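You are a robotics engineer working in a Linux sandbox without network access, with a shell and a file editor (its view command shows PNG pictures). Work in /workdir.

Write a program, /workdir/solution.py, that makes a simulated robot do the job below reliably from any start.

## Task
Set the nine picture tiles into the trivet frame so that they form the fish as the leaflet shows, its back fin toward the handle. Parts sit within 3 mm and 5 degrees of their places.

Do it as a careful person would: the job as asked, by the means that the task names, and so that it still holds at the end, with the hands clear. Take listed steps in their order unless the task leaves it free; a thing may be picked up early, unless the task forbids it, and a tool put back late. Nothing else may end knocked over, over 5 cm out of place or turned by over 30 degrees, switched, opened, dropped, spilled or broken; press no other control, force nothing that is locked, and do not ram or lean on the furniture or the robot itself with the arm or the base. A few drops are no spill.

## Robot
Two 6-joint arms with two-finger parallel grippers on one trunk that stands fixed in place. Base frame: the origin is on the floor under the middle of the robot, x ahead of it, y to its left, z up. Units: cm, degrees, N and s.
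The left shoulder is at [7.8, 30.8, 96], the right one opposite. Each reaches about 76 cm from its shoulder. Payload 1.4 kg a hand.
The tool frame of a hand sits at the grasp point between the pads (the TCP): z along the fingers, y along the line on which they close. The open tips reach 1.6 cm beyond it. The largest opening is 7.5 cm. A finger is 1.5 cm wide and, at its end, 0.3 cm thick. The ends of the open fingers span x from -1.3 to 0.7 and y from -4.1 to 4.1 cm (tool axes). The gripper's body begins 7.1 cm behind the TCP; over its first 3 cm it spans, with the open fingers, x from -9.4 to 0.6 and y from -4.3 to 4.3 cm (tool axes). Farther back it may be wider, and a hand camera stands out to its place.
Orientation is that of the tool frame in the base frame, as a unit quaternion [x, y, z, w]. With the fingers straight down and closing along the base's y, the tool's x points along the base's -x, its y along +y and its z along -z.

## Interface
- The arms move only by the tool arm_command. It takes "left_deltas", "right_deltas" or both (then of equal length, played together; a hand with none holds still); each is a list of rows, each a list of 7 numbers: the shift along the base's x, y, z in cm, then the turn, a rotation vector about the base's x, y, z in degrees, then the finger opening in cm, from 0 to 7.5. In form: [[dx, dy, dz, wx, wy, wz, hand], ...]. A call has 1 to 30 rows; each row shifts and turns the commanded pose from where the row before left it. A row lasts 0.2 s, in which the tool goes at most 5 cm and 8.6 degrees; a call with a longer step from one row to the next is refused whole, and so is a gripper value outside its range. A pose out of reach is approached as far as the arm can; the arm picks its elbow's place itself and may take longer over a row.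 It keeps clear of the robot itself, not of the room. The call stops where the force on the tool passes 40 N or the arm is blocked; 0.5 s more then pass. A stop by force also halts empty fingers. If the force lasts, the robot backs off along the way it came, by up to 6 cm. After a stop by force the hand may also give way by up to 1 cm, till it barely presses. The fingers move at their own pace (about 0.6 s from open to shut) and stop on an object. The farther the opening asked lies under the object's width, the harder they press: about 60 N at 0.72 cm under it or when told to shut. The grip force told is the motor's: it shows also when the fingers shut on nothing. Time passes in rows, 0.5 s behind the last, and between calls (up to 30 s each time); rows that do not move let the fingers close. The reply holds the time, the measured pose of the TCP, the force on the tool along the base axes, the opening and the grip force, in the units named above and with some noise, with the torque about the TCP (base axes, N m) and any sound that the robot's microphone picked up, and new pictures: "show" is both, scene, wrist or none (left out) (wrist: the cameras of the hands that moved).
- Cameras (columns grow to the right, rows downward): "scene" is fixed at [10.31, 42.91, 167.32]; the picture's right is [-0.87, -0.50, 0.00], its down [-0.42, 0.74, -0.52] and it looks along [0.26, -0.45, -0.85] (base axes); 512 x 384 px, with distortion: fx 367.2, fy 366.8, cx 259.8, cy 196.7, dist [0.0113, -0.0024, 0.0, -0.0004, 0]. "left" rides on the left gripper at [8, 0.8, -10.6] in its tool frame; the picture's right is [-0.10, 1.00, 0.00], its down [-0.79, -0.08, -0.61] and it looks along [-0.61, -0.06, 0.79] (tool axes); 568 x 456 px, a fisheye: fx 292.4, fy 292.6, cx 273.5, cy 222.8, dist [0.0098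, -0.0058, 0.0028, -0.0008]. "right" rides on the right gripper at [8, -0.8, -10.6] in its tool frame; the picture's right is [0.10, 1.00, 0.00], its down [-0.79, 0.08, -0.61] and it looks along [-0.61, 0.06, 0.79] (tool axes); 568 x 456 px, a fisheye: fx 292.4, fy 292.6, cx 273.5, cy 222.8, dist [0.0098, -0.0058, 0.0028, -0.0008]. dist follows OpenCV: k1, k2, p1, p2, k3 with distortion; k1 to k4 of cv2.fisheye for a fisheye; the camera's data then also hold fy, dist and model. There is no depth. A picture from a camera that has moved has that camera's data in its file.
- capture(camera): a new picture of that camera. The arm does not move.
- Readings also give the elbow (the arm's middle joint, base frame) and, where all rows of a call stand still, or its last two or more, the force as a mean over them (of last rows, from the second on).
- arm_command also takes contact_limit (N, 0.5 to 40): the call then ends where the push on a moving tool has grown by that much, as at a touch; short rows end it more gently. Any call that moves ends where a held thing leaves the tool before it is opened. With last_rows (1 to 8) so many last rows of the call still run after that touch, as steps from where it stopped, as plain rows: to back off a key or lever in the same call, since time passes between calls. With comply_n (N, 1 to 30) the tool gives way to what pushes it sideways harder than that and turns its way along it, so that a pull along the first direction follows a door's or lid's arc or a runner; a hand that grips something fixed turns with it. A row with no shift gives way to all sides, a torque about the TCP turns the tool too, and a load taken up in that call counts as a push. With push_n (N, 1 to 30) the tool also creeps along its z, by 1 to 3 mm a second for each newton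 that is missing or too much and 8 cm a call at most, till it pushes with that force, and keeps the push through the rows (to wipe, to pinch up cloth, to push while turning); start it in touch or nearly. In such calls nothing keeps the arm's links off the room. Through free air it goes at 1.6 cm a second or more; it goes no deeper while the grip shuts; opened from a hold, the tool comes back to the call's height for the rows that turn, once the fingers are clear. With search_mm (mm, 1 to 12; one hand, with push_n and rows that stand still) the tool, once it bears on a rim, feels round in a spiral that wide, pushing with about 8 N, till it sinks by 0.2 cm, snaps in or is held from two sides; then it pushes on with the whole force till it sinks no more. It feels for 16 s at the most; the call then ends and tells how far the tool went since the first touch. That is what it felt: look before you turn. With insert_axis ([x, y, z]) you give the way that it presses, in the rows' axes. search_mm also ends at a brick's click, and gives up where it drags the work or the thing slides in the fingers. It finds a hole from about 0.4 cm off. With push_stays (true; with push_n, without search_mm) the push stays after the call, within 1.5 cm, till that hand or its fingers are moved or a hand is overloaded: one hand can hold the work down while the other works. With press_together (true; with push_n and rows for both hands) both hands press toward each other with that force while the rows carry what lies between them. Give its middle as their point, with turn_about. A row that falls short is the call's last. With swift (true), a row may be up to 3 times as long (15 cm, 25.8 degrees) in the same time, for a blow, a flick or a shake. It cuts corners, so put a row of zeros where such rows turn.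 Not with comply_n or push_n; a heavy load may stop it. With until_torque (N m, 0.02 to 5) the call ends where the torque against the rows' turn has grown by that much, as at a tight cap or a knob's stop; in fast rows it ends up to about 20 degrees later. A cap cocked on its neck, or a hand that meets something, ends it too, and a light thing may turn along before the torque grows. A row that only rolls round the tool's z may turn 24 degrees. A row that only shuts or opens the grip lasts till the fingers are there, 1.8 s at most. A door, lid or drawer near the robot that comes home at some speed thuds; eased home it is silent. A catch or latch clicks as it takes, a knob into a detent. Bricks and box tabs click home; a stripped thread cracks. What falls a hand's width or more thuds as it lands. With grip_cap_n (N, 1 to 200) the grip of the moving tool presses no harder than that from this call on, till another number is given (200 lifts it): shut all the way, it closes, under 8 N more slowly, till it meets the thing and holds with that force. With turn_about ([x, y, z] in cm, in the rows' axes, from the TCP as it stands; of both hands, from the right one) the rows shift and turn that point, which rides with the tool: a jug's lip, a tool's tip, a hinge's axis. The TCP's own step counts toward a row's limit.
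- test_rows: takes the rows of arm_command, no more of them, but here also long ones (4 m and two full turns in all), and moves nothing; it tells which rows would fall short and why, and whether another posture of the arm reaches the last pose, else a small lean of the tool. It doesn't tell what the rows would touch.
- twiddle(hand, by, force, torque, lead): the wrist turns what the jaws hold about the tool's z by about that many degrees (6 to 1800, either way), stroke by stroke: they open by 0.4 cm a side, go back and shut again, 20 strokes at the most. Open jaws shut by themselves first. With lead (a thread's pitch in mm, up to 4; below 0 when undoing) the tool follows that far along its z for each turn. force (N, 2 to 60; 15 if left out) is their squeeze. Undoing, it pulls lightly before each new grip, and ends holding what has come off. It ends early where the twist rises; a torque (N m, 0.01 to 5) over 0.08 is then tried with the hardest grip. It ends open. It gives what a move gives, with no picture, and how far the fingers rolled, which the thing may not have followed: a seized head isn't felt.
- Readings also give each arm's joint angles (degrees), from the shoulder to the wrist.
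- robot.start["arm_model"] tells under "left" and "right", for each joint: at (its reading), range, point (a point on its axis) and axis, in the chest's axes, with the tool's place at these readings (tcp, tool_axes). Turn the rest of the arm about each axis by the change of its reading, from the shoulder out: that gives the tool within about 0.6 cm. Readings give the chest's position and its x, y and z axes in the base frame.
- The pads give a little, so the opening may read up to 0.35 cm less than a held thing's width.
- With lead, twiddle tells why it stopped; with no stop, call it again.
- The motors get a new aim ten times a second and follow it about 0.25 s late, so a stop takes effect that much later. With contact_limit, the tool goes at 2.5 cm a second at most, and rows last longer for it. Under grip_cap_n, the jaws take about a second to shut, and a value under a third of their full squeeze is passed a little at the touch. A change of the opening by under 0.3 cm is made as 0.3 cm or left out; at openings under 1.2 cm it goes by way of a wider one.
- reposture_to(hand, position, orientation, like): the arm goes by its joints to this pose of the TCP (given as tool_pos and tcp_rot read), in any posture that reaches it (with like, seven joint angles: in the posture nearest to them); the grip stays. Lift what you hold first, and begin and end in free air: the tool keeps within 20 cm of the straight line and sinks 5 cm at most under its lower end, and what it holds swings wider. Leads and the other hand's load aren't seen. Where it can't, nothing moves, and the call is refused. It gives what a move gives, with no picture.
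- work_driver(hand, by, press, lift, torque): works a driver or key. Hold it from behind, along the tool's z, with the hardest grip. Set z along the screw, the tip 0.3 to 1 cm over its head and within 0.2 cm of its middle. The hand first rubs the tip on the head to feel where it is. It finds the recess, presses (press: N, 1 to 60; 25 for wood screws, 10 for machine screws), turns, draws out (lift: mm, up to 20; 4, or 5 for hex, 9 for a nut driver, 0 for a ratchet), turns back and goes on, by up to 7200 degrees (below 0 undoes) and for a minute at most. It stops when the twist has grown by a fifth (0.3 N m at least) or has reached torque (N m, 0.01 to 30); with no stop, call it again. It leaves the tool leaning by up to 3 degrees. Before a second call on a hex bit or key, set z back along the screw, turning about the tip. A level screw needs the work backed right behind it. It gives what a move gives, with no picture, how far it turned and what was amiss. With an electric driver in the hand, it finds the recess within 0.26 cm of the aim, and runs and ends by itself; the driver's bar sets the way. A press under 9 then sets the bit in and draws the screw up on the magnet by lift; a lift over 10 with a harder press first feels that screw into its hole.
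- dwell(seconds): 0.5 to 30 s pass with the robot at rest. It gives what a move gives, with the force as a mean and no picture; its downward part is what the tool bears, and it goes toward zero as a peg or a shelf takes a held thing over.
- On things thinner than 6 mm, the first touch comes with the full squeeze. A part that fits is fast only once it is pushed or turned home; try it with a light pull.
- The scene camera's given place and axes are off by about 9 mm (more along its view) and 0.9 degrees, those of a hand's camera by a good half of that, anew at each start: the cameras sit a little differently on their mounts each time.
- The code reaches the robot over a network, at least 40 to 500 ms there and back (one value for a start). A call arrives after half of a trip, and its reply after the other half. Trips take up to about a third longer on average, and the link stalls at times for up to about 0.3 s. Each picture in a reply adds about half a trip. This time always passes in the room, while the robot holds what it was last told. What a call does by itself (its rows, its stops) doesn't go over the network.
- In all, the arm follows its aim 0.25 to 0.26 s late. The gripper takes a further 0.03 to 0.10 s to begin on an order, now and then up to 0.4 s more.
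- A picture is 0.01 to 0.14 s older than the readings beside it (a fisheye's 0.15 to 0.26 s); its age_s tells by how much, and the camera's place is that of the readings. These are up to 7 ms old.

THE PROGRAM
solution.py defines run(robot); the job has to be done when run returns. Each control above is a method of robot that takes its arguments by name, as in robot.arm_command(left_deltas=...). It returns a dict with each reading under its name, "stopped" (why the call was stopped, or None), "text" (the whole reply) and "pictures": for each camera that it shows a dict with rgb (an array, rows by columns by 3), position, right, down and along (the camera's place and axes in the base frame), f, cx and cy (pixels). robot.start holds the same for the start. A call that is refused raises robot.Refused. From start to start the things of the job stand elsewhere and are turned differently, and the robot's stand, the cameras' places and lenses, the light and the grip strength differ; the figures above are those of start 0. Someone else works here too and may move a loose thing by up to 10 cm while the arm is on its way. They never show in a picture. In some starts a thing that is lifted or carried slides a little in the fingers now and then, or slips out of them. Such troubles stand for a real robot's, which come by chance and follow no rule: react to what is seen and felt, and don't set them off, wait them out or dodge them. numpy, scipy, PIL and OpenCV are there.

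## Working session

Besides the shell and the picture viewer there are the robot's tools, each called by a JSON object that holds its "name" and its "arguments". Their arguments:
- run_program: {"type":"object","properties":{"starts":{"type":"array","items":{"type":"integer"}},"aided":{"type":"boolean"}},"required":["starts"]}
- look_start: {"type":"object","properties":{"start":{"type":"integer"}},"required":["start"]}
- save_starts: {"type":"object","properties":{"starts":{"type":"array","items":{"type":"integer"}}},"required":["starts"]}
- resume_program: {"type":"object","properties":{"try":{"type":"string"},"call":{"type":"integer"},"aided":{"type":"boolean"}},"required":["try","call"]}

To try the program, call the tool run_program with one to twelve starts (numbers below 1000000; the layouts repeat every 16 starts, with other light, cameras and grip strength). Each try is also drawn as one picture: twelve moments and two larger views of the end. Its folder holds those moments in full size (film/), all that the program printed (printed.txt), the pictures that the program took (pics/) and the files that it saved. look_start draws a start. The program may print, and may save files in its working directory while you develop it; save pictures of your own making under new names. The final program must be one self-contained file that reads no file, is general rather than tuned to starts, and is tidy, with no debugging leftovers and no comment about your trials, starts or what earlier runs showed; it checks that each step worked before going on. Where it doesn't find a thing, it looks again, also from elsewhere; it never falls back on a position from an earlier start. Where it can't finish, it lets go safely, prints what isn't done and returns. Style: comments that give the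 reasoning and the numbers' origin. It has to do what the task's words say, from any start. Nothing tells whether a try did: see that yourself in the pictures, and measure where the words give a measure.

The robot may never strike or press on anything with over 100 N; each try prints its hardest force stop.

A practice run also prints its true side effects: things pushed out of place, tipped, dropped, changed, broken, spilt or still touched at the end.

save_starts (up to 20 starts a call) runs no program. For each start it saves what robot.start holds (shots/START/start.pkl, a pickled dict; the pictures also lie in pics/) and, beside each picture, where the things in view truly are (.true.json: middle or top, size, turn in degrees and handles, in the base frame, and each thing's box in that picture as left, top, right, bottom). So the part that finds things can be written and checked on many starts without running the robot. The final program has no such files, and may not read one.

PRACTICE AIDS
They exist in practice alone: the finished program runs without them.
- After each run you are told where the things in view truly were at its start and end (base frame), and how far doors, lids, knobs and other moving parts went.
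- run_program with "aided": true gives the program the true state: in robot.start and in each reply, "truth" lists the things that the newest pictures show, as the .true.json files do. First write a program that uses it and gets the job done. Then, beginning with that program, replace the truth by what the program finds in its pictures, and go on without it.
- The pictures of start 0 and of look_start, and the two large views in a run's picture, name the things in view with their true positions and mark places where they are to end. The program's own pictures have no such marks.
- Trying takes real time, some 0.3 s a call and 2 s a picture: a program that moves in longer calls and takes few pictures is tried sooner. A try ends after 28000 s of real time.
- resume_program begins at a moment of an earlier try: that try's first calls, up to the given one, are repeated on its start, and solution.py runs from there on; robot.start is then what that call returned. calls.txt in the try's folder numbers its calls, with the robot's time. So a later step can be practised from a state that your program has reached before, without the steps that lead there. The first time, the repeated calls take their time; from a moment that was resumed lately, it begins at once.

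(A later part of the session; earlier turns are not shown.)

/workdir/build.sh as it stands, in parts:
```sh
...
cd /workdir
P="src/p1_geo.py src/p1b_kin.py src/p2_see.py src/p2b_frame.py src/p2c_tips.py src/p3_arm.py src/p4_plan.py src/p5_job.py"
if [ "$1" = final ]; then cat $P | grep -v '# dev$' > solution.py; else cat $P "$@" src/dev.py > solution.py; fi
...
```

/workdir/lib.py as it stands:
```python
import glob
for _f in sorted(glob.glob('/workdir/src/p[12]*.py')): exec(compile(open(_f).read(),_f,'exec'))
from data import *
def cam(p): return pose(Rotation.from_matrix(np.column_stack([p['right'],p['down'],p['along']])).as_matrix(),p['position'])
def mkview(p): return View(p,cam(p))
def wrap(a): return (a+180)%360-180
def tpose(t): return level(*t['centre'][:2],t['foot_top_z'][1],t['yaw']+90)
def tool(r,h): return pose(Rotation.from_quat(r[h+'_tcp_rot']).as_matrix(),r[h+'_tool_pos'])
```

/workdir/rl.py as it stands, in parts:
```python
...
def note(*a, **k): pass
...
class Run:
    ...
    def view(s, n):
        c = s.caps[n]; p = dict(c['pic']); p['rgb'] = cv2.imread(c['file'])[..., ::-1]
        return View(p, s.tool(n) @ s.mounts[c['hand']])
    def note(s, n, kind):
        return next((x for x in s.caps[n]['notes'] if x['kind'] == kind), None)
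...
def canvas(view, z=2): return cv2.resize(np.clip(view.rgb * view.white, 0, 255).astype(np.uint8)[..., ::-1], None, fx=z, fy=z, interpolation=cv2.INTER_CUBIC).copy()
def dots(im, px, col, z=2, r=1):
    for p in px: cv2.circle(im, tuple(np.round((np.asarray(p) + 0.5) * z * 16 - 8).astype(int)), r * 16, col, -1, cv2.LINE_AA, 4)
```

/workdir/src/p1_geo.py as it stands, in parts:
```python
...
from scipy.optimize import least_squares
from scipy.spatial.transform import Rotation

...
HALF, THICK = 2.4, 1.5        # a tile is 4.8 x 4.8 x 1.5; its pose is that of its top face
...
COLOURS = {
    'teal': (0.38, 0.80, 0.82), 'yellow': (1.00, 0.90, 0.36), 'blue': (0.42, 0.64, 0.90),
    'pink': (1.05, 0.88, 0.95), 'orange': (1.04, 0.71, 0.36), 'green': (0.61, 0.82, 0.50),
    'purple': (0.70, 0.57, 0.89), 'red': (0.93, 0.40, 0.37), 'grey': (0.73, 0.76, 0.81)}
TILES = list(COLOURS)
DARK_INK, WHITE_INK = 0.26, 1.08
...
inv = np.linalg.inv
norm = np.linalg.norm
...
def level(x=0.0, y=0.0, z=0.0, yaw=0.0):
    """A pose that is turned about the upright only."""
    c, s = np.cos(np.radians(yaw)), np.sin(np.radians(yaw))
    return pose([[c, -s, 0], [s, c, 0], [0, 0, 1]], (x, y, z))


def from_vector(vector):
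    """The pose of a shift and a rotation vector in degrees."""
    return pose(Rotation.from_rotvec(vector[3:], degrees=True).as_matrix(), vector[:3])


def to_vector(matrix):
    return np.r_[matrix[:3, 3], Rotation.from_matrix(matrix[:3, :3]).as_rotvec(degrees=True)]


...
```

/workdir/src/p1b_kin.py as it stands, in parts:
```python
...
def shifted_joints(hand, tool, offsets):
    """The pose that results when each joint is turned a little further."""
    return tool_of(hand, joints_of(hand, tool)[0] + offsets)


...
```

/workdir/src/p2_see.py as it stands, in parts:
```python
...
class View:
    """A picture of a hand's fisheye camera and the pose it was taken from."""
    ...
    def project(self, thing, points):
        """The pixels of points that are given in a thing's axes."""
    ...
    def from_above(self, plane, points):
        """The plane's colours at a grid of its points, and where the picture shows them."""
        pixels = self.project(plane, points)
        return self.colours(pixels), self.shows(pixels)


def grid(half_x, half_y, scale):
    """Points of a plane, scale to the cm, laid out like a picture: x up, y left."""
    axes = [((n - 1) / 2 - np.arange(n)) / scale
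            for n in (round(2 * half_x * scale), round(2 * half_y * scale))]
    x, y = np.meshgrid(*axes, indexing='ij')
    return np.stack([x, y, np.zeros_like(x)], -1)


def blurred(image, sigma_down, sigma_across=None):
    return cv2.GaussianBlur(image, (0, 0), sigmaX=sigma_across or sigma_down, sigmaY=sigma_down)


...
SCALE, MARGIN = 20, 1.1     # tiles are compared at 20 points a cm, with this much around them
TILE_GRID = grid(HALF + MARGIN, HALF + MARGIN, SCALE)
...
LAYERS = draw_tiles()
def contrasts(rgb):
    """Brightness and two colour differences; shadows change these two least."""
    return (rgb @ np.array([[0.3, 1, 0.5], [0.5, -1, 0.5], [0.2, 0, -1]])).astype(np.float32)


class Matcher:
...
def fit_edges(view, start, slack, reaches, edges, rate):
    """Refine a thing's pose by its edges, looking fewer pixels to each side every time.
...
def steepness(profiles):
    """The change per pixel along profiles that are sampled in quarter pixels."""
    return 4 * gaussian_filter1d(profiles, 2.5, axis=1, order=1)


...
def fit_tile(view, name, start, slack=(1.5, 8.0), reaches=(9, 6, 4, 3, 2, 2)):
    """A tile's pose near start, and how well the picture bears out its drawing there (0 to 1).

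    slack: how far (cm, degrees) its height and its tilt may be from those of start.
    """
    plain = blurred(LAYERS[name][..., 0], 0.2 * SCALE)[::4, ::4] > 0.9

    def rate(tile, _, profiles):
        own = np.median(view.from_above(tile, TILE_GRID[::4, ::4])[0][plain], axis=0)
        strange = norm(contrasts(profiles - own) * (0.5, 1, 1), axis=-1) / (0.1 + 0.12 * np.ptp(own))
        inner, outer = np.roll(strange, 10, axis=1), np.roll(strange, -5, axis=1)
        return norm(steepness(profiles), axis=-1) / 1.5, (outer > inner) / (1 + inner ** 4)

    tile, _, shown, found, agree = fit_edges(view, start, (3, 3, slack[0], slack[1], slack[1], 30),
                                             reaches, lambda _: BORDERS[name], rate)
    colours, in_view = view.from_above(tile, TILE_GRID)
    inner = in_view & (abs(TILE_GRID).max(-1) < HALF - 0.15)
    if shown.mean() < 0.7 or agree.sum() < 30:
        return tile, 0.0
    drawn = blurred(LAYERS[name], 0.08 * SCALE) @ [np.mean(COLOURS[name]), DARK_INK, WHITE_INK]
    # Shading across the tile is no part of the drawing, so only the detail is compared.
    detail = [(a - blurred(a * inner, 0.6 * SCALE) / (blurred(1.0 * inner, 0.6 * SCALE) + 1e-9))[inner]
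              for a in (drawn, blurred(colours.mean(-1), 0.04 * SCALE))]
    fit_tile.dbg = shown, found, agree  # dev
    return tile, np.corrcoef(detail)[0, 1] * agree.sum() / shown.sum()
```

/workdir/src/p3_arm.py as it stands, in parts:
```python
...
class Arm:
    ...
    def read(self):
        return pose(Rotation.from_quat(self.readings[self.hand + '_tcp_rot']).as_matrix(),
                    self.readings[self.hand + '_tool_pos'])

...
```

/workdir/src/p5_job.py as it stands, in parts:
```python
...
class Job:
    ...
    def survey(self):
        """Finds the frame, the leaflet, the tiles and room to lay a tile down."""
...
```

```bash
cd /workdir && export OMP_NUM_THREADS=1 OPENBLAS_NUM_THREADS=1 && cp -r src v/src_014 && python show.py runs/014_start1 14 600 | grep -E 'plan|over|placed|gripped|tile grey' | cut -c1-170; cat runs/014_start1/printed.txt | sort | uniq -c
```

```text
    plan teal hand=right way=(90, 20, 0.0) spot=None
    gripped teal miss=[ 0.03  0.17 -0.23 -0.07 -0.2  -0.5 ] opening=4.7
    over teal offset=[-0.02  0.02  0.66 -0.35  0.22  0.2 ] height=0.73
    placed teal offset=[-0.    0.07 -0.11  0.05 -0.39 -0.04] sits=True
    plan yellow hand=left way=(0, 20, 0.0) spot=None
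    gripped yellow miss=[ 0.09 -0.07  0.01  0.11  0.09  0.46] opening=4.7
    over yellow offset=[ 0.   -0.04  0.87  0.14 -0.12  0.13] height=1.03
    placed yellow offset=[-0.03  0.07 -0.03  0.04  0.21  0.18] sits=True
    plan blue hand=left way=(270, 30, 0.0) spot=None
    gripped blue miss=[-0.03  0.13 -0.03  0.04  0.21  0.05] opening=4.69
    over blue offset=[-0.04  0.02  0.79  0.07 -0.   -0.04] height=0.73
    placed blue offset=[-0.01 -0.17 -0.14 -0.18  0.16 -0.05] sits=True
    plan pink hand=right way=(270, 5, 0.0) spot=[ 28.37 -20.01  76.5   15.  ]
    gripped pink miss=[-0.14  0.12  0.1  -0.1  -0.03 -1.15] opening=4.7
    plan pink hand=right way=(90, 5, 0.0) spot=None
    gripped pink miss=[ 0.06 -0.   -0.11 -0.07 -0.04  0.02] opening=4.7
    over pink offset=[-0.06  0.14  0.93 -0.05 -0.15 -0.05] height=0.9
    over pink offset=[ 0.07 -0.01  0.99  0.08  0.07 -0.12] height=0.92
    placed pink offset=[-0.03  0.17 -0.12 -1.56 -0.41 -0.19] sits=True
    plan orange hand=left way=(0, 10, 0.0) spot=None
    gripped orange miss=[-0.19 -0.09  0.06  0.33 -0.17  0.44] opening=4.7
    over orange offset=[ 0.03  0.17  0.74 -0.1  -0.22 -0.02] height=1.02
    over orange offset=[0.1  0.08 1.04 0.24 0.07 0.33] height=1.02
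    placed orange offset=[ 0.11 -0.   -0.17  0.02  0.1   0.29] sits=True
    plan green hand=right way=(90, 0, 0.0) spot=None
    gripped green miss=[-0.13 -0.06  0.03 -0.25 -0.16 -0.31] opening=4.7
    over green offset=[-0.11 -0.03  0.92  0.06  0.86  0.73] height=1.08
    over green offset=[ 0.07 -0.13  1.07  0.13  0.25 -0.45] height=0.97
    over green offset=[-0.17 -0.01  0.86 -0.13 -0.08  0.13] height=0.98
    over green offset=[0.01 0.07 1.04 0.43 0.1  0.24] height=0.98
    placed green offset=[ 0.08 -0.07  0.15 -1.94 -0.77 -0.81] sits=True
    plan purple hand=right way=(0, 0, 0.0) spot=None
    gripped purple miss=[ 0.01 -0.18 -0.08  0.1   0.14  0.19] opening=4.7
    over purple offset=[-0.05  0.13  0.56  0.1   0.3  -0.12] height=0.73
    over purple offset=[ 0.03 -0.07  0.67  0.15 -0.39 -0.17] height=0.73
    placed purple offset=[ 0.1  -0.03 -0.21  0.19  0.07 -0.06] sits=True
    plan red hand=left way=(270, 0, 0.0) spot=None
    gripped red miss=[ 0.04  0.02 -0.03  0.09 -0.08  0.25] opening=4.7
    over red offset=[-0.05 -0.06  0.84 -0.18  0.28 -0.19] height=1.0
    placed red offset=[ 0.09 -0.02 -0.12  0.84 -0.27 -0.09] sits=True
    plan grey hand=right way=(0, 0, 0.0) spot=None
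    tile grey match=0.94 tile=[ 33.81 -29.02  75.97 -34.48] expected=[ 33.99 -29.01  75.92 -34.85]
    tile grey match=0.95 tile=[ 33.69 -29.01  76.02 -33.84] expected=[ 33.81 -29.02  75.97 -34.48]
    tile grey match=0.85 tile=[ 33.58 -29.16  76.24 -34.26] expected=[ 33.69 -29.01  76.02 -33.84]
    tile grey match=0.88 tile=[ 33.56 -29.14  76.27 -34.11] expected=[ 33.58 -29.16  76.24 -34.25]
    gripped grey miss=[ 0.01 -0.12  0.06  0.11  0.16 -0.01] opening=4.7
    tile grey match=0.19 tile=None expected=[35.97 -8.39 81.34 -0.55]
    tile grey match=0.52 tile=[35.34 -8.53 81.45 -1.56] expected=[35.46 -8.59 81.41 -1.  ]
    tile grey match=0.28 tile=None expected=[35.58 -8.54 79.95 -0.3 ]
    tile grey match=0.52 tile=[35.7  -8.63 81.62 -1.35] expected=[35.69 -8.63 81.64 -1.33]
    tile grey match=0.26 tile=None expected=[35.53 -8.55 79.88  0.47]
    tile grey match=0.46 tile=[35.57 -8.6  81.54 -1.49] expected=[35.57 -8.61 81.55 -1.35]
    tile grey match=0.26 tile=None expected=[35.39 -8.46 79.75  0.21]
    tile grey match=0.48 tile=[35.55 -8.73 81.55 -1.32] expected=[35.55 -8.73 81.55 -1.39]
    tile grey match=0.25 tile=None expected=[35.44 -8.45 79.95  0.16]
    tile grey match=0.45 tile=[35.63 -8.55 81.28 -1.04] expected=[35.63 -8.55 81.28 -1.07]
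    tile grey match=0.27 tile=None expected=[35.28 -8.54 79.6   0.31]
    tile grey match=0.5 tile=[35.64 -8.62 81.5  -1.24] expected=[35.65 -8.62 81.5  -1.29]
    tile grey match=0.49 tile=[35.51 -8.54 79.84  0.16] expected=[35.53 -8.54 79.8   0.01]
    tile grey match=0.48 tile=[35.43 -8.48 78.84  0.26] expected=[35.46 -8.48 78.82  0.04]
    over grey offset=[-0.04  0.05  1.28  0.61 -0.61  0.31] height=1.13
    tile grey match=0.94 tile=[35.39 -8.43 77.72  0.48] expected=[35.46 -8.46 77.5  -0.03]
    placed grey offset=[-0.09  0.06  0.    0.47  0.78  0.39] sits=True
      6 grey tile: the grey tile does not show in the fingers
```

View /workdir/runs/014_start1/film.png

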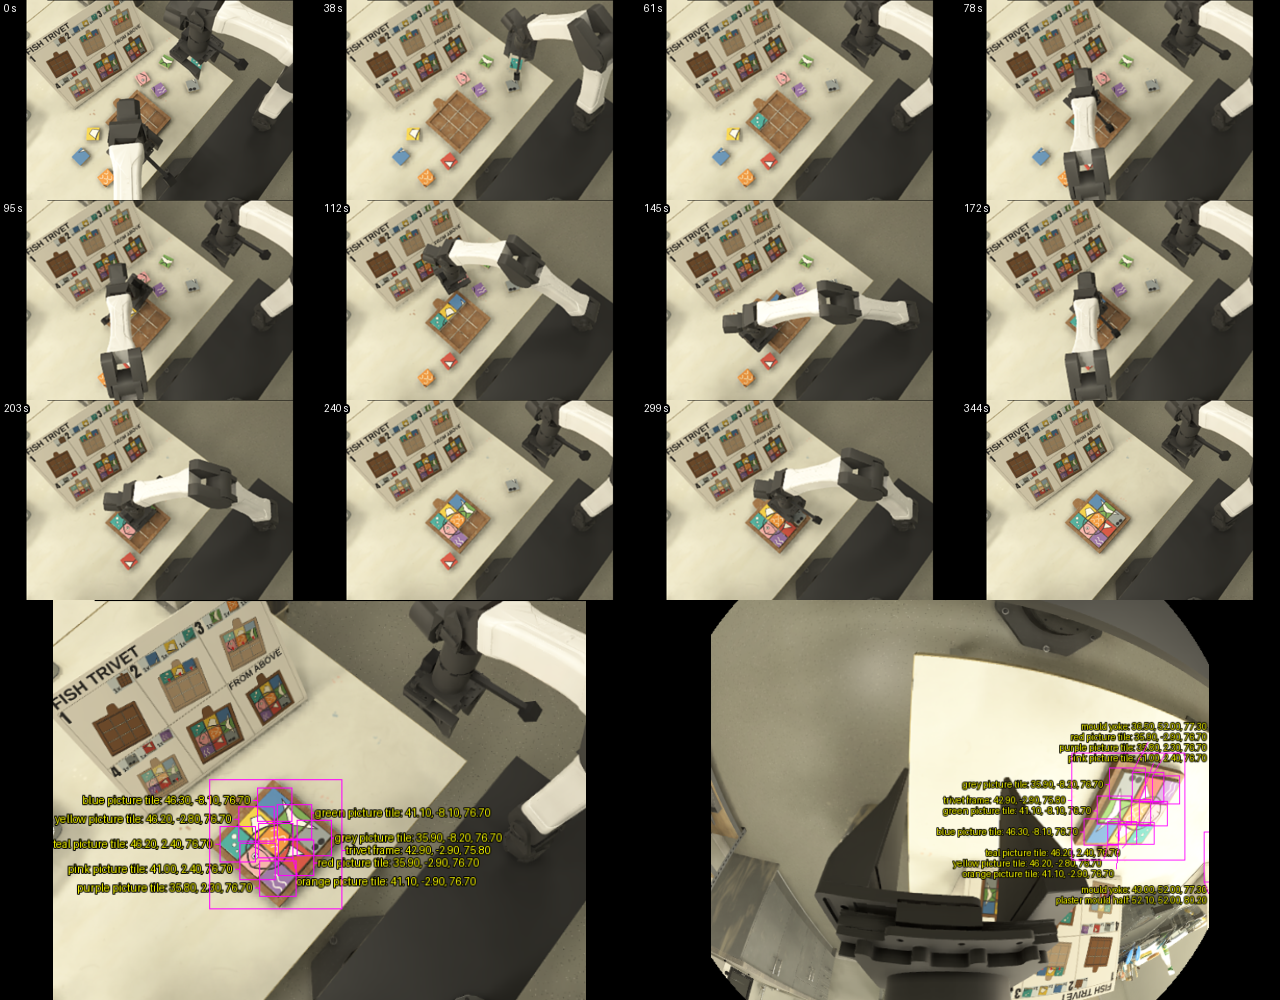

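```bash
cd /workdir && export OMP_NUM_THREADS=1 OPENBLAS_NUM_THREADS=1 && cat > t23.py <<'EOF'
from rl import *
import sys
R = Run(sys.argv[1]); name = sys.argv[2]; ims = []
ns = [int(a) for a in sys.argv[3:]] or [n for n in R.caps for x in R.caps[n]['notes'] if x['kind'] == 'tile' and x['name'] == name and x['match'] < 0.55][:6]
for n in ns:
    v = R.view(n); t = next(x for x in R.caps[n]['notes'] if x['kind'] == 'tile' and x['name'] == name)
    tile, m = fit_tile(v, name, t['expected']); shown, found, agree = fit_tile.dbg; px = fit_edges.dbg[0]
    print(n, round(t['match'], 2), round(m, 2), shown.sum(), found.sum(), agree.sum(), to_vector(inv(t['expected']) @ tile))
    c = v.project(t['expected'], [0, 0, 0]).round().astype(int); c = np.clip(c, (80, 60), (568 - 80, 456 - 60))
    im = canvas(v, 3); raw = im.copy(); dots(im, px[agree], (0, 255, 0), 3); dots(im, px[found & ~agree], (0, 0, 255), 3)
    sl = np.s_[3*(c[1]-60):3*(c[1]+60), 3*(c[0]-80):3*(c[0]+80)]
    ims.append(np.vstack([raw[sl], im[sl]]))
cv2.imwrite('v/a.png', np.hstack(ims[:3]))
EOF
python t23.py runs/014_start1 grey
```

```text
270 0.19 0.19 225 98 84 [ 0.67  0.01 -0.83  2.76 -0.04  1.69]
274 0.52 0.52 225 136 129 [-0.12  0.06  0.04  0.53 -0.07 -0.56]
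276 0.28 0.28 225 90 84 [ 0.13 -0.   -0.03  0.32  2.8   0.4 ]
281 0.52 0.52 225 136 129 [ 0.01  0.   -0.01  0.01 -0.21 -0.02]
284 0.26 0.26 225 92 82 [ 0.22  0.04 -0.14 -1.18  2.57 -1.07]
289 0.46 0.46 225 121 114 [ 0.    0.   -0.01 -0.34  0.02 -0.15]
```

View /workdir/v/a.png

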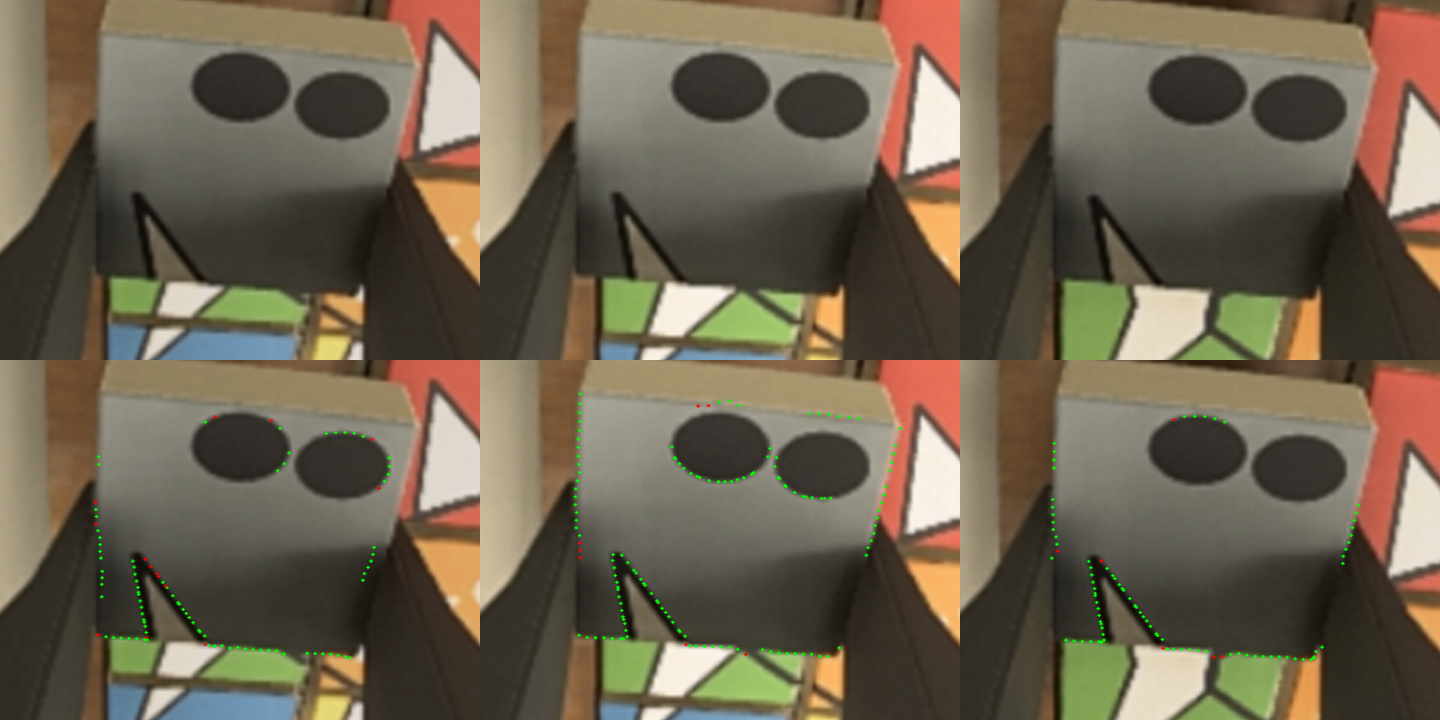

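```bash
cd /workdir && export OMP_NUM_THREADS=1 OPENBLAS_NUM_THREADS=1 && cat > t24.py <<'EOF'
# all logged close-ups: match, shift to logged pose, capture from perturbed starts, false matches
from rl import *
import sys, time
rng = np.random.default_rng(0); rows = []; false = []; t0 = time.time()
for d in sys.argv[1:]:
    R = Run(d)
    for n in R.caps:
        ts = [x for x in R.caps[n]['notes'] if x['kind'] == 'tile']
        if len(ts) != 1: continue
        t = ts[0]; v = R.view(n); name = t['name']
        tile, m = fit_tile(v, name, t['expected'] if t['tile'] is None else t['tile'])
        ok = 0
        for k in range(2):
            t2, m2 = fit_tile(v, name, tile @ from_vector(rng.normal(size=6) * (0.25, 0.25, 0.25, 1.5, 1.5, 3)))
            ok += norm(to_vector(inv(tile) @ t2)[:3]) < 0.1
        rows.append((TILES.index(name), n, t['match'], m, ok))
        o = TILES[(TILES.index(name) + rng.integers(1, 9)) % 9]
        false.append(max(fit_tile(v, o, tile @ level(yaw=90 * rng.integers(4)))[1], fit_tile(v, name, tile @ level(yaw=90 * rng.integers(1, 4)))[1]))
rows = np.array(rows)
for i, name in enumerate(TILES):
    r = rows[rows[:, 0] == i]
    if len(r): print(name, len(r), 'old min/med %.2f %.2f' % (r[:, 2].min(), np.median(r[:, 2])), 'new %.2f %.2f' % (r[:, 3].min(), np.median(r[:, 3])), 'at', r[r[:, 3].argmin(), 1], 'captured %.2f' % (r[:, 4].mean() / 2))
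print('false', np.sort(false)[-5:], 'time %.0f' % (time.time() - t0))
EOF
python t24.py runs/014_start1
python - <<'EOF'
s = open('src/p2_see.py').read()
a = s.index("    def rate(tile, _, profiles):"); b = s.index("    tile, _, shown, found, agree = fit_edges")
s = s[:a] + '''    def rate(tile, points, profiles):
        # The hand's shadow may take two thirds of the light from one end of the tile, so its
        # colour is scaled by the brightness of the plain parts near each point.
        colours = view.from_above(tile, TILE_GRID[::4, ::4])[0][plain]
        usual = np.median(colours, axis=0)
        hue = colours / (colours.sum(1, keepdims=True) + 0.01) - usual / (usual.sum() + 0.01)
        nearness = np.exp(-2 * cdist(points, TILE_GRID[::4, ::4][plain], 'sqeuclidean')) / (1 + (norm(hue, axis=1) / 0.04) ** 4)
        light = (nearness @ colours.sum(1) / nearness.sum(1) / (usual.sum() + 0.01))[:, None]
        strange = (norm(contrasts(profiles - light[..., None] * usual) * (0.5, 1, 1), axis=-1)
                   / (0.1 + 0.12 * np.ptp(usual)))
        inner, outer = np.roll(strange, 10, axis=1), np.roll(strange, -5, axis=1)
        return norm(steepness(profiles), axis=-1) / 1.5, (outer > inner) / (1 + inner ** 4)

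''' + s[b:]
open('src/p2_see.py', 'w').write(s)
s = open('src/p1_geo.py').read()
s = s.replace("from scipy.spatial.transform", "from scipy.spatial.distance import cdist\nfrom scipy.spatial.transform")
open('src/p1_geo.py', 'w').write(s)
EOF
python t24.py runs/014_start1
```

```text
teal 7 old min/med 0.81 0.84 new 0.81 0.84 at 26.0 captured 0.86
yellow 7 old min/med 0.72 0.94 new 0.71 0.94 at 53.0 captured 1.00
blue 7 old min/med 0.52 0.55 new 0.52 0.55 at 69.0 captured 0.79
pink 11 old min/med 0.81 0.86 new 0.81 0.86 at 126.0 captured 0.95
orange 8 old min/med 0.57 0.75 new 0.57 0.75 at 158.0 captured 0.94
green 10 old min/med 0.84 0.87 new 0.84 0.87 at 186.0 captured 1.00
purple 8 old min/med 0.71 0.83 new 0.71 0.83 at 224.0 captured 1.00
red 7 old min/med 0.79 0.93 new 0.79 0.94 at 243.0 captured 1.00
grey 19 old min/med 0.19 0.48 new 0.19 0.48 at 270.0 captured 0.63
false [0.09 0.1  0.1  0.11 0.15] time 27
teal 7 old min/med 0.81 0.84 new 0.80 0.86 at 26.0 captured 0.79
yellow 7 old min/med 0.72 0.94 new 0.82 0.94 at 53.0 captured 1.00
blue 7 old min/med 0.52 0.55 new 0.52 0.55 at 73.0 captured 0.79
pink 11 old min/med 0.81 0.86 new 0.83 0.90 at 112.0 captured 0.91
orange 8 old min/med 0.57 0.75 new 0.80 0.87 at 142.0 captured 0.94
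green 10 old min/med 0.84 0.87 new 0.86 0.90 at 180.0 captured 1.00
purple 8 old min/med 0.71 0.83 new 0.78 0.86 at 224.0 captured 1.00
red 7 old min/med 0.79 0.93 new 0.90 0.95 at 243.0 captured 1.00
grey 19 old min/med 0.19 0.48 new 0.78 0.81 at 318.0 captured 0.92
false [0.1  0.11 0.11 0.11 0.15] time 27
```

```bash
cd /workdir && export OMP_NUM_THREADS=1 OPENBLAS_NUM_THREADS=1 && python - <<'EOF'
from rl import *
R = Run('runs/014_start1'); print([(n, round(x['match'],2)) for n in R.caps for x in R.caps[n]['notes'] if x['kind']=='tile' and x['name']=='blue'])
EOF
python t23.py runs/014_start1 blue 69 73 80
```

```text
[(63, np.float64(0.78)), (66, np.float64(0.68)), (69, np.float64(0.52)), (73, np.float64(0.52)), (76, np.float64(0.55)), (81, np.float64(0.54)), (84, np.float64(0.75))]
69 0.52 0.55 156 154 152 [-0.04 -0.02 -0.06 -0.36 -0.09  0.15]
73 0.52 0.52 156 154 152 [-0.01 -0.05 -0.01 -0.3   0.17 -0.19]Traceback (most recent call last):
  File "/workdir/t23.py", line 6, in <module>
    v = R.view(n); t = next(x for x in R.caps[n]['notes'] if x['kind'] == 'tile' and x['name'] == name)
  File "/workdir/rl.py", line 27, in view
    c = s.caps[n]; p = dict(c['pic']); p['rgb'] = cv2.imread(c['file'])[..., ::-1]
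        ~~~~~~^^^
KeyError: 80
```

```bash
cd /workdir && export OMP_NUM_THREADS=1 OPENBLAS_NUM_THREADS=1 && python t23.py runs/014_start1 blue 63 69 81
```

```text
63 0.78 0.78 156 156 150 [ 0.18 -0.12  0.39 -0.21  0.36  0.04]
69 0.52 0.55 156 154 152 [-0.04 -0.02 -0.06 -0.36 -0.09  0.15]
81 0.54 0.54 156 154 152 [-0.    0.03  0.01  0.04 -0.02  0.02]
```

View /workdir/v/a.png

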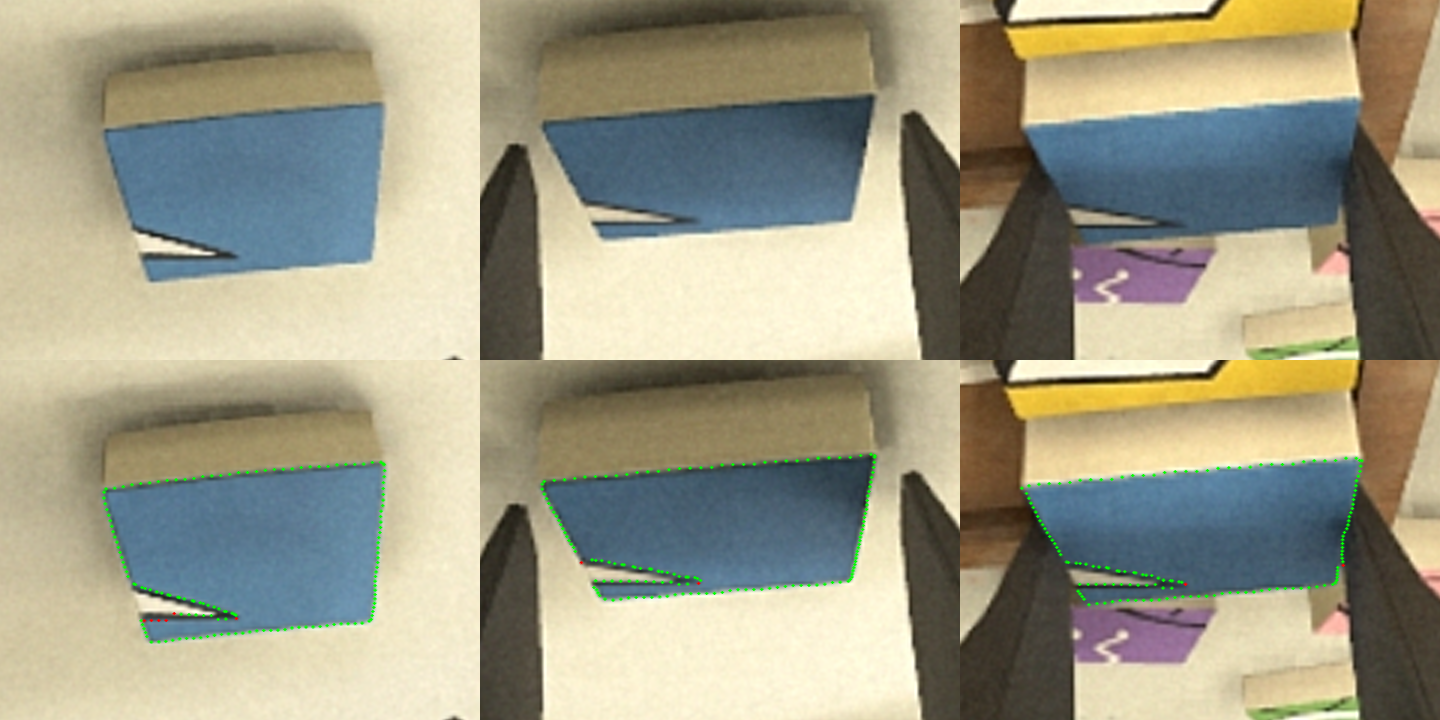

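```bash
cd /workdir && export OMP_NUM_THREADS=1 OPENBLAS_NUM_THREADS=1 && python - <<'EOF'
s = open('src/p2_see.py').read()
a = s.index("    colours, in_view = view.from_above(tile, TILE_GRID)"); b = s.index("    fit_tile.dbg")
s = s[:a] + '''    if shown.mean() < 0.7 or agree.sum() < 30:
        return tile, 0.0
    # The drawing is compared as coarsely as the picture shows it, and without the shading.
    pixel = 1 / norm(view.project(tile, np.eye(3)[:2]) - view.project(tile, np.zeros(3)), axis=1)
    colours, in_view = view.from_above(tile, TILE_GRID)
    inner = in_view & (abs(TILE_GRID[..., :2]) < HALF - np.minimum(0.05 + 1.5 * pixel, 0.5)).all(-1)
    drawn = blurred(LAYERS[name], *np.hypot(0.04, 0.7 * pixel) * SCALE) @ [np.mean(COLOURS[name]), DARK_INK, WHITE_INK]
    detail = [(a / (blurred(a * inner, 0.6 * SCALE) + 1e-9) * blurred(1.0 * inner, 0.6 * SCALE))[inner]
              for a in (drawn, blurred(colours.mean(-1), 0.04 * SCALE))]
''' + s[b:]
open('src/p2_see.py', 'w').write(s)
EOF
python t24.py runs/014_start1; cat t1.py | head -40; cat data.py
```

```text
teal 7 old min/med 0.81 0.84 new 0.80 0.87 at 26.0 captured 0.79
yellow 7 old min/med 0.72 0.94 new 0.84 0.95 at 53.0 captured 1.00
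blue 7 old min/med 0.52 0.55 new 0.54 0.56 at 73.0 captured 0.79
pink 11 old min/med 0.81 0.86 new 0.84 0.92 at 112.0 captured 0.91
orange 8 old min/med 0.57 0.75 new 0.80 0.88 at 142.0 captured 0.94
green 10 old min/med 0.84 0.87 new 0.84 0.88 at 180.0 captured 1.00
purple 8 old min/med 0.71 0.83 new 0.79 0.86 at 224.0 captured 1.00
red 7 old min/med 0.79 0.93 new 0.90 0.95 at 243.0 captured 1.00
grey 19 old min/med 0.19 0.48 new 0.77 0.80 at 318.0 captured 0.92
false [0.09 0.09 0.1  0.1  0.14] time 25
from lib import *
import time,sys
res=[]; CAL=pickle.load(open('v/cal.pkl','rb'))
for s in map(int,sys.argv[1:]):
    L=survey(s); T=truth(s,L); t0=time.time(); M,off,fr=CAL[s]; c=T['trivet frame']['centre']; F=level(c[0]-1.8,c[1],75)
    for k,r in enumerate(L):
        for h in('left','right'):
            v=View(r['pictures'][h],shifted_joints(h,tool(r,h),off[h])@M[h])
            for n in TILES:
                tr=fr@inv(F)@tpose(T[n+' picture tile'])
                for i,g in enumerate(guess_tiles(v,n,level(45,20 if h=='left' else -20,76.5),27,30)):
                    f,m=fit_tile(v,n,g,(.4,1.5),(4,3,2,2)); sh,fo,ag=fit_tile.dbg
                    col=np.median(v.from_above(f,TILE_GRID)[0][blurred(LAYERS[n][...,0],3)>.95],0)
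                    res.append(dict(s=s,k=k,h=h,n=n,sc=guess_tiles.dbg if i==0 else 0,m=m,ag=ag.mean(),d=norm((f-tr)[:2,3]),yaw=wrap(yaw_of(f)-yaw_of(tr)),z=f[2,3]-76.5,r=norm(f[:3,3]-v.camera[:3,3]),col=col,w=v.white,f=f))
    print(s,time.time()-t0,flush=True)
pickle.dump(res,open(f'v/det{sys.argv[1]}.pkl','wb'))
import pickle,json,glob,numpy as np
np.set_printoptions(suppress=True,linewidth=200,precision=2)
def sdir(s): return f'runs/00{8 if s<8 else 9}_start{s}'
def survey(s): return pickle.load(open(sdir(s)+'/log.pkl','rb'))
def truth(s,L=None):
    T={}
    for r in (L or survey(s)):
        for t in r['truth']: T.setdefault(t['name'],t)
    return T
```

```bash
cd /workdir && export OMP_NUM_THREADS=1 OPENBLAS_NUM_THREADS=1 && python - <<'EOF'
from rl import *
R = Run('runs/014_start1'); out = []
for n, name in ((63, 'blue'), (73, 'blue'), (84, 'blue'), (318, 'grey'), (26, 'teal')):
    v = R.view(n); t = R.note(n, 'tile'); tile, m = fit_tile(v, name, t['tile'])
    col = v.from_above(tile, TILE_GRID)[0]
    dr = LAYERS[name] @ np.array([COLOURS[name], [DARK_INK]*3, [WHITE_INK]*3])
    out.append(np.vstack([col / np.percentile(col, 98), dr]))
cv2.imwrite('v/a.png', cv2.resize(np.clip(np.hstack(out)[..., ::-1] * 235, 0, 255).astype(np.uint8), None, fx=2, fy=2))
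EOF
```

```text
(no output)
```

View /workdir/v/a.png

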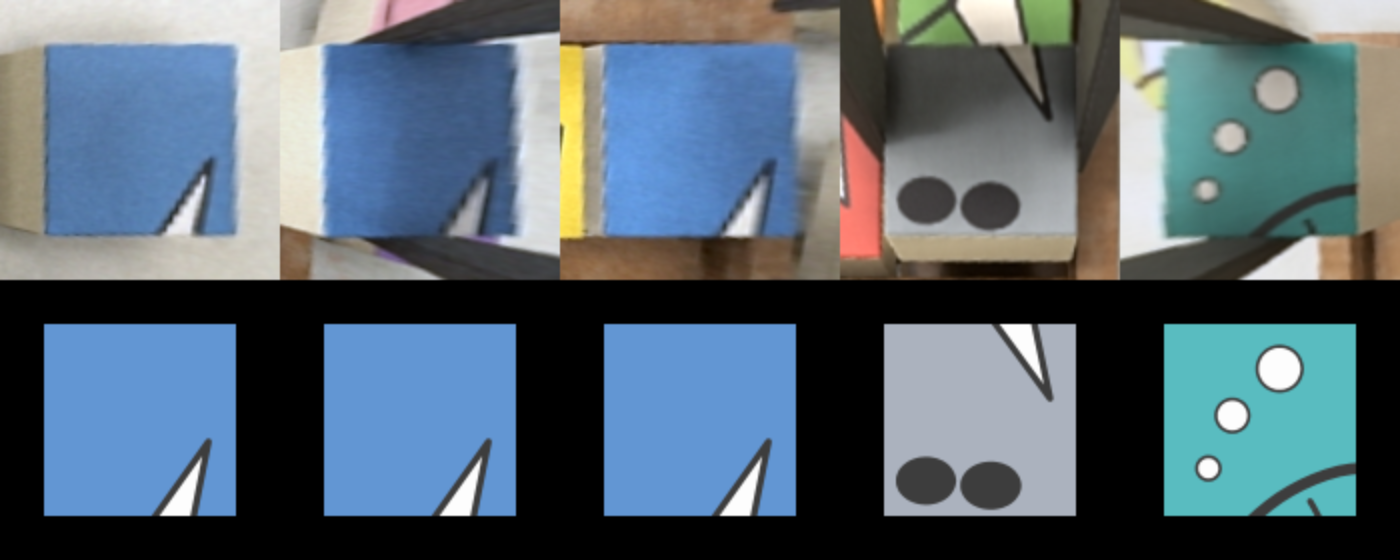

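```bash
cd /workdir && export OMP_NUM_THREADS=1 OPENBLAS_NUM_THREADS=1 && python - <<'EOF'
s = open('src/p2_see.py').read()
s = s.replace("""    return tile, np.corrcoef(detail)[0, 1] * agree.sum() / shown.sum()""", """    near_ink = blurred(LAYERS[name][..., 1:].sum(-1), 0.25 * SCALE)[inner] > 0.05
    (a, common), (_, b) = np.cov(detail, aweights=0.15 + near_ink)
    return tile, common / np.sqrt(a * b + 1e-12) * agree.sum() / shown.sum()""")
open('src/p2_see.py', 'w').write(s)
EOF
python t24.py runs/014_start1; cat t2.py; (python t1.py 0 1 2 3 4 5 6 7 > /dev/null & python t1.py 8 9 10 11 12 13 14 15 > /dev/null; wait); python t2.py | tail -30
```

```text
teal 7 old min/med 0.81 0.84 new 0.82 0.87 at 26.0 captured 0.79
yellow 7 old min/med 0.72 0.94 new 0.87 0.95 at 53.0 captured 1.00
blue 7 old min/med 0.52 0.55 new 0.58 0.60 at 73.0 captured 0.79
pink 11 old min/med 0.81 0.86 new 0.85 0.92 at 112.0 captured 0.91
orange 8 old min/med 0.57 0.75 new 0.84 0.90 at 142.0 captured 0.94
green 10 old min/med 0.84 0.87 new 0.86 0.90 at 180.0 captured 1.00
purple 8 old min/med 0.71 0.83 new 0.86 0.90 at 224.0 captured 1.00
red 7 old min/med 0.79 0.93 new 0.91 0.95 at 243.0 captured 1.00
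grey 19 old min/med 0.19 0.48 new 0.82 0.85 at 318.0 captured 0.92
false [0.11 0.11 0.11 0.12 0.24] time 33
from lib import *
R=pickle.load(open('v/det0.pkl','rb'))+pickle.load(open('v/det8.pkl','rb'))
ok=lambda r:r['d']<2.5 and abs(r['yaw'])<12
P=lambda rs,i,q:np.percentile([r[i] for r in rs],q) if rs else None
for n in TILES:
    g=[r for r in R if r['n']==n and ok(r)]; b=[r for r in R if r['n']==n and not ok(r)]
    print(n,len(g),len(b),*[(k,P(g,k,(0,10,50)),P(b,k,(90,100)),np.min([max([r[k] for r in g if r['s']==s]+[0]) for s in range(16)]).round(2)) for k in('sc','m','ag')])
    print('    ',np.median([r['col'] for r in g if r['w'].max()<245 and r['r']<42],0), np.std([r['col'] for r in g],0))
g=[r for r in R if ok(r) and r['m']>.8]
for i in ('d','yaw','z'): print(i,P(g,i,(0,5,50,95,100)))
teal 42 38 ('sc', array([0.19, 0.61, 0.8 ]), array([0.41, 0.43]), np.float64(0.74)) ('m', array([0.  , 0.62, 0.68]), array([0.02, 0.11]), np.float64(0.65)) ('ag', array([0.2 , 0.64, 0.72]), array([0.52, 0.55]), np.float64(0.67))
     [0.4  0.85 0.88] [0.04 0.07 0.06]
yellow 50 65 ('sc', array([0.51, 0.69, 0.8 ]), array([0.17, 0.23]), np.float64(0.76)) ('m', array([0.34, 0.45, 0.65]), array([0.04, 0.08]), np.float64(0.47)) ('ag', array([0.46, 0.52, 0.76]), array([0.48, 0.94]), np.float64(0.61))
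     [1.11 1.   0.45] [0.05 0.04 0.06]
blue 37 58 ('sc', array([0.  , 0.62, 0.82]), array([0.45, 0.49]), np.float64(0.79)) ('m', array([0.  , 0.51, 0.77]), array([0.02, 0.13]), np.float64(0.65)) ('ag', array([0.17, 0.71, 0.86]), array([0.83, 0.87]), np.float64(0.81))
     [0.44 0.67 0.94] [0.05 0.05 0.07]
pink 37 60 ('sc', array([0.  , 0.32, 0.58]), array([0.21, 0.25]), np.float64(0.35)) ('m', array([0.  , 0.45, 0.77]), array([0.11, 0.14]), np.float64(0.59)) ('ag', array([0.31, 0.66, 0.77]), array([0.85, 0.95]), np.float64(0.74))
     [1.07 0.9  0.98] [0.07 0.08 0.08]
orange 36 54 ('sc', array([0.35, 0.62, 0.76]), array([0.35, 0.44]), np.float64(0.69)) ('m', array([0.  , 0.5 , 0.74]), array([0.06, 0.12]), np.float64(0.69)) ('ag', array([0.4 , 0.6 , 0.79]), array([0.38, 0.39]), np.float64(0.74))
     [1.06 0.74 0.39] [0.06 0.06 0.05]
green 54 137 ('sc', array([0.  , 0.64, 0.79]), array([0.23, 0.3 ]), np.float64(0.74)) ('m', array([0.  , 0.52, 0.65]), array([0.11, 0.26]), np.float64(0.6)) ('ag', array([0.4 , 0.62, 0.69]), array([0.44, 0.83]), np.float64(0.67))
     [0.63 0.85 0.53] [0.08 0.05 0.1 ]
purple 40 52 ('sc', array([0.  , 0.47, 0.7 ]), array([0.22, 0.34]), np.float64(0.48)) ('m', array([0.  , 0.61, 0.88]), array([0.08, 0.12]), np.float64(0.6)) ('ag', array([0.14, 0.7 , 0.92]), array([0.52, 0.94]), np.float64(0.73))
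     [0.72 0.59 0.92] [0.09 0.08 0.1 ]
red 38 58 ('sc', array([0.36, 0.53, 0.85]), array([0.21, 0.4 ]), np.float64(0.83)) ('m', array([0.  , 0.  , 0.69]), array([0.08, 0.11]), np.float64(0.57)) ('ag', array([0.22, 0.56, 0.74]), array([0.66, 0.81]), np.float64(0.62))
     [0.96 0.43 0.4 ] [0.05 0.05 0.05]
grey 35 157 ('sc', array([0.  , 0.68, 0.73]), array([0.53, 0.64]), np.float64(0.69)) ('m', array([0.  , 0.63, 0.77]), array([0.28, 0.41]), np.float64(0.57)) ('ag', array([0.26, 0.64, 0.79]), array([0.39, 0.81]), np.float64(0.6))
     [0.78 0.82 0.88] [0.06 0.05 0.05]
d [0.05 0.14 0.33 0.51 0.67]
yaw [-1.66 -0.88 -0.22  0.41  1.05]
z [-0.74 -0.52 -0.23  0.01  0.09]
```

```bash
cd /workdir && export OMP_NUM_THREADS=1 OPENBLAS_NUM_THREADS=1 && python - <<'EOF'
from lib import *
R=pickle.load(open('v/det0.pkl','rb'))+pickle.load(open('v/det8.pkl','rb')); CAL=pickle.load(open('v/cal.pkl','rb'))
ok=lambda r:r['d']<2.5 and abs(r['yaw'])<12
b=sorted([r for r in R if not ok(r)],key=lambda r:-r['m'])[:6]
g=sorted([r for r in R if ok(r) and r['r']<36 and r['m']>0],key=lambda r:r['m'])[:6]
ims=[]
for r in b+g:
    print(r['s'],r['k'],r['h'],r['n'],'%.2f ag %.2f'%(r['m'],r['ag']),r['f'][:3,3],r['col'])
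    L=survey(r['s']); M,off,fr=CAL[r['s']]; h=r['h']; x=L[r['k']]
    v=View(x['pictures'][h],shifted_joints(h,tool(x,h),off[h])@M[h])
    ims.append(v.from_above(r['f'],grid(5,5,22))[0])
cv2.imwrite('v/a.png',np.clip(np.vstack([np.hstack(ims[:6]),np.hstack(ims[6:])])[...,::-1]*220,0,255).astype(np.uint8))
EOF
```

```text
8 2 right grey 0.41 ag 0.48 [ 55.26 -27.16  76.13] [0.75 0.73 0.67]
15 1 right grey 0.40 ag 0.44 [ 55.84 -26.05  76.38] [0.75 0.76 0.75]
15 0 right grey 0.38 ag 0.44 [ 55.38 -25.95  76.4 ] [0.86 0.86 0.85]
8 1 right grey 0.38 ag 0.42 [ 54.93 -27.    76.1 ] [0.79 0.79 0.77]
12 0 right grey 0.37 ag 0.44 [ 44.8  -30.78  76.39] [0.72 0.73 0.72]
10 0 right grey 0.36 ag 0.41 [ 27.4  -36.95  76.31] [0.82 0.83 0.83]
7 2 left red 0.57 ag 0.61 [46.28 14.07 76.27] [0.96 0.43 0.4 ]
0 1 right grey 0.57 ag 0.60 [ 45.54 -38.48  76.19] [0.95 0.96 0.94]
12 2 right teal 0.63 ag 0.66 [ 45.25 -23.33  76.15] [0.39 0.82 0.86]
3 2 right teal 0.64 ag 0.65 [ 49.38 -26.41  76.38] [0.45 0.88 0.91]
11 0 right teal 0.65 ag 0.67 [ 32.32 -24.87  75.73] [0.41 0.86 0.89]
12 1 right teal 0.65 ag 0.68 [ 45.03 -23.66  76.11] [0.39 0.83 0.87]
```

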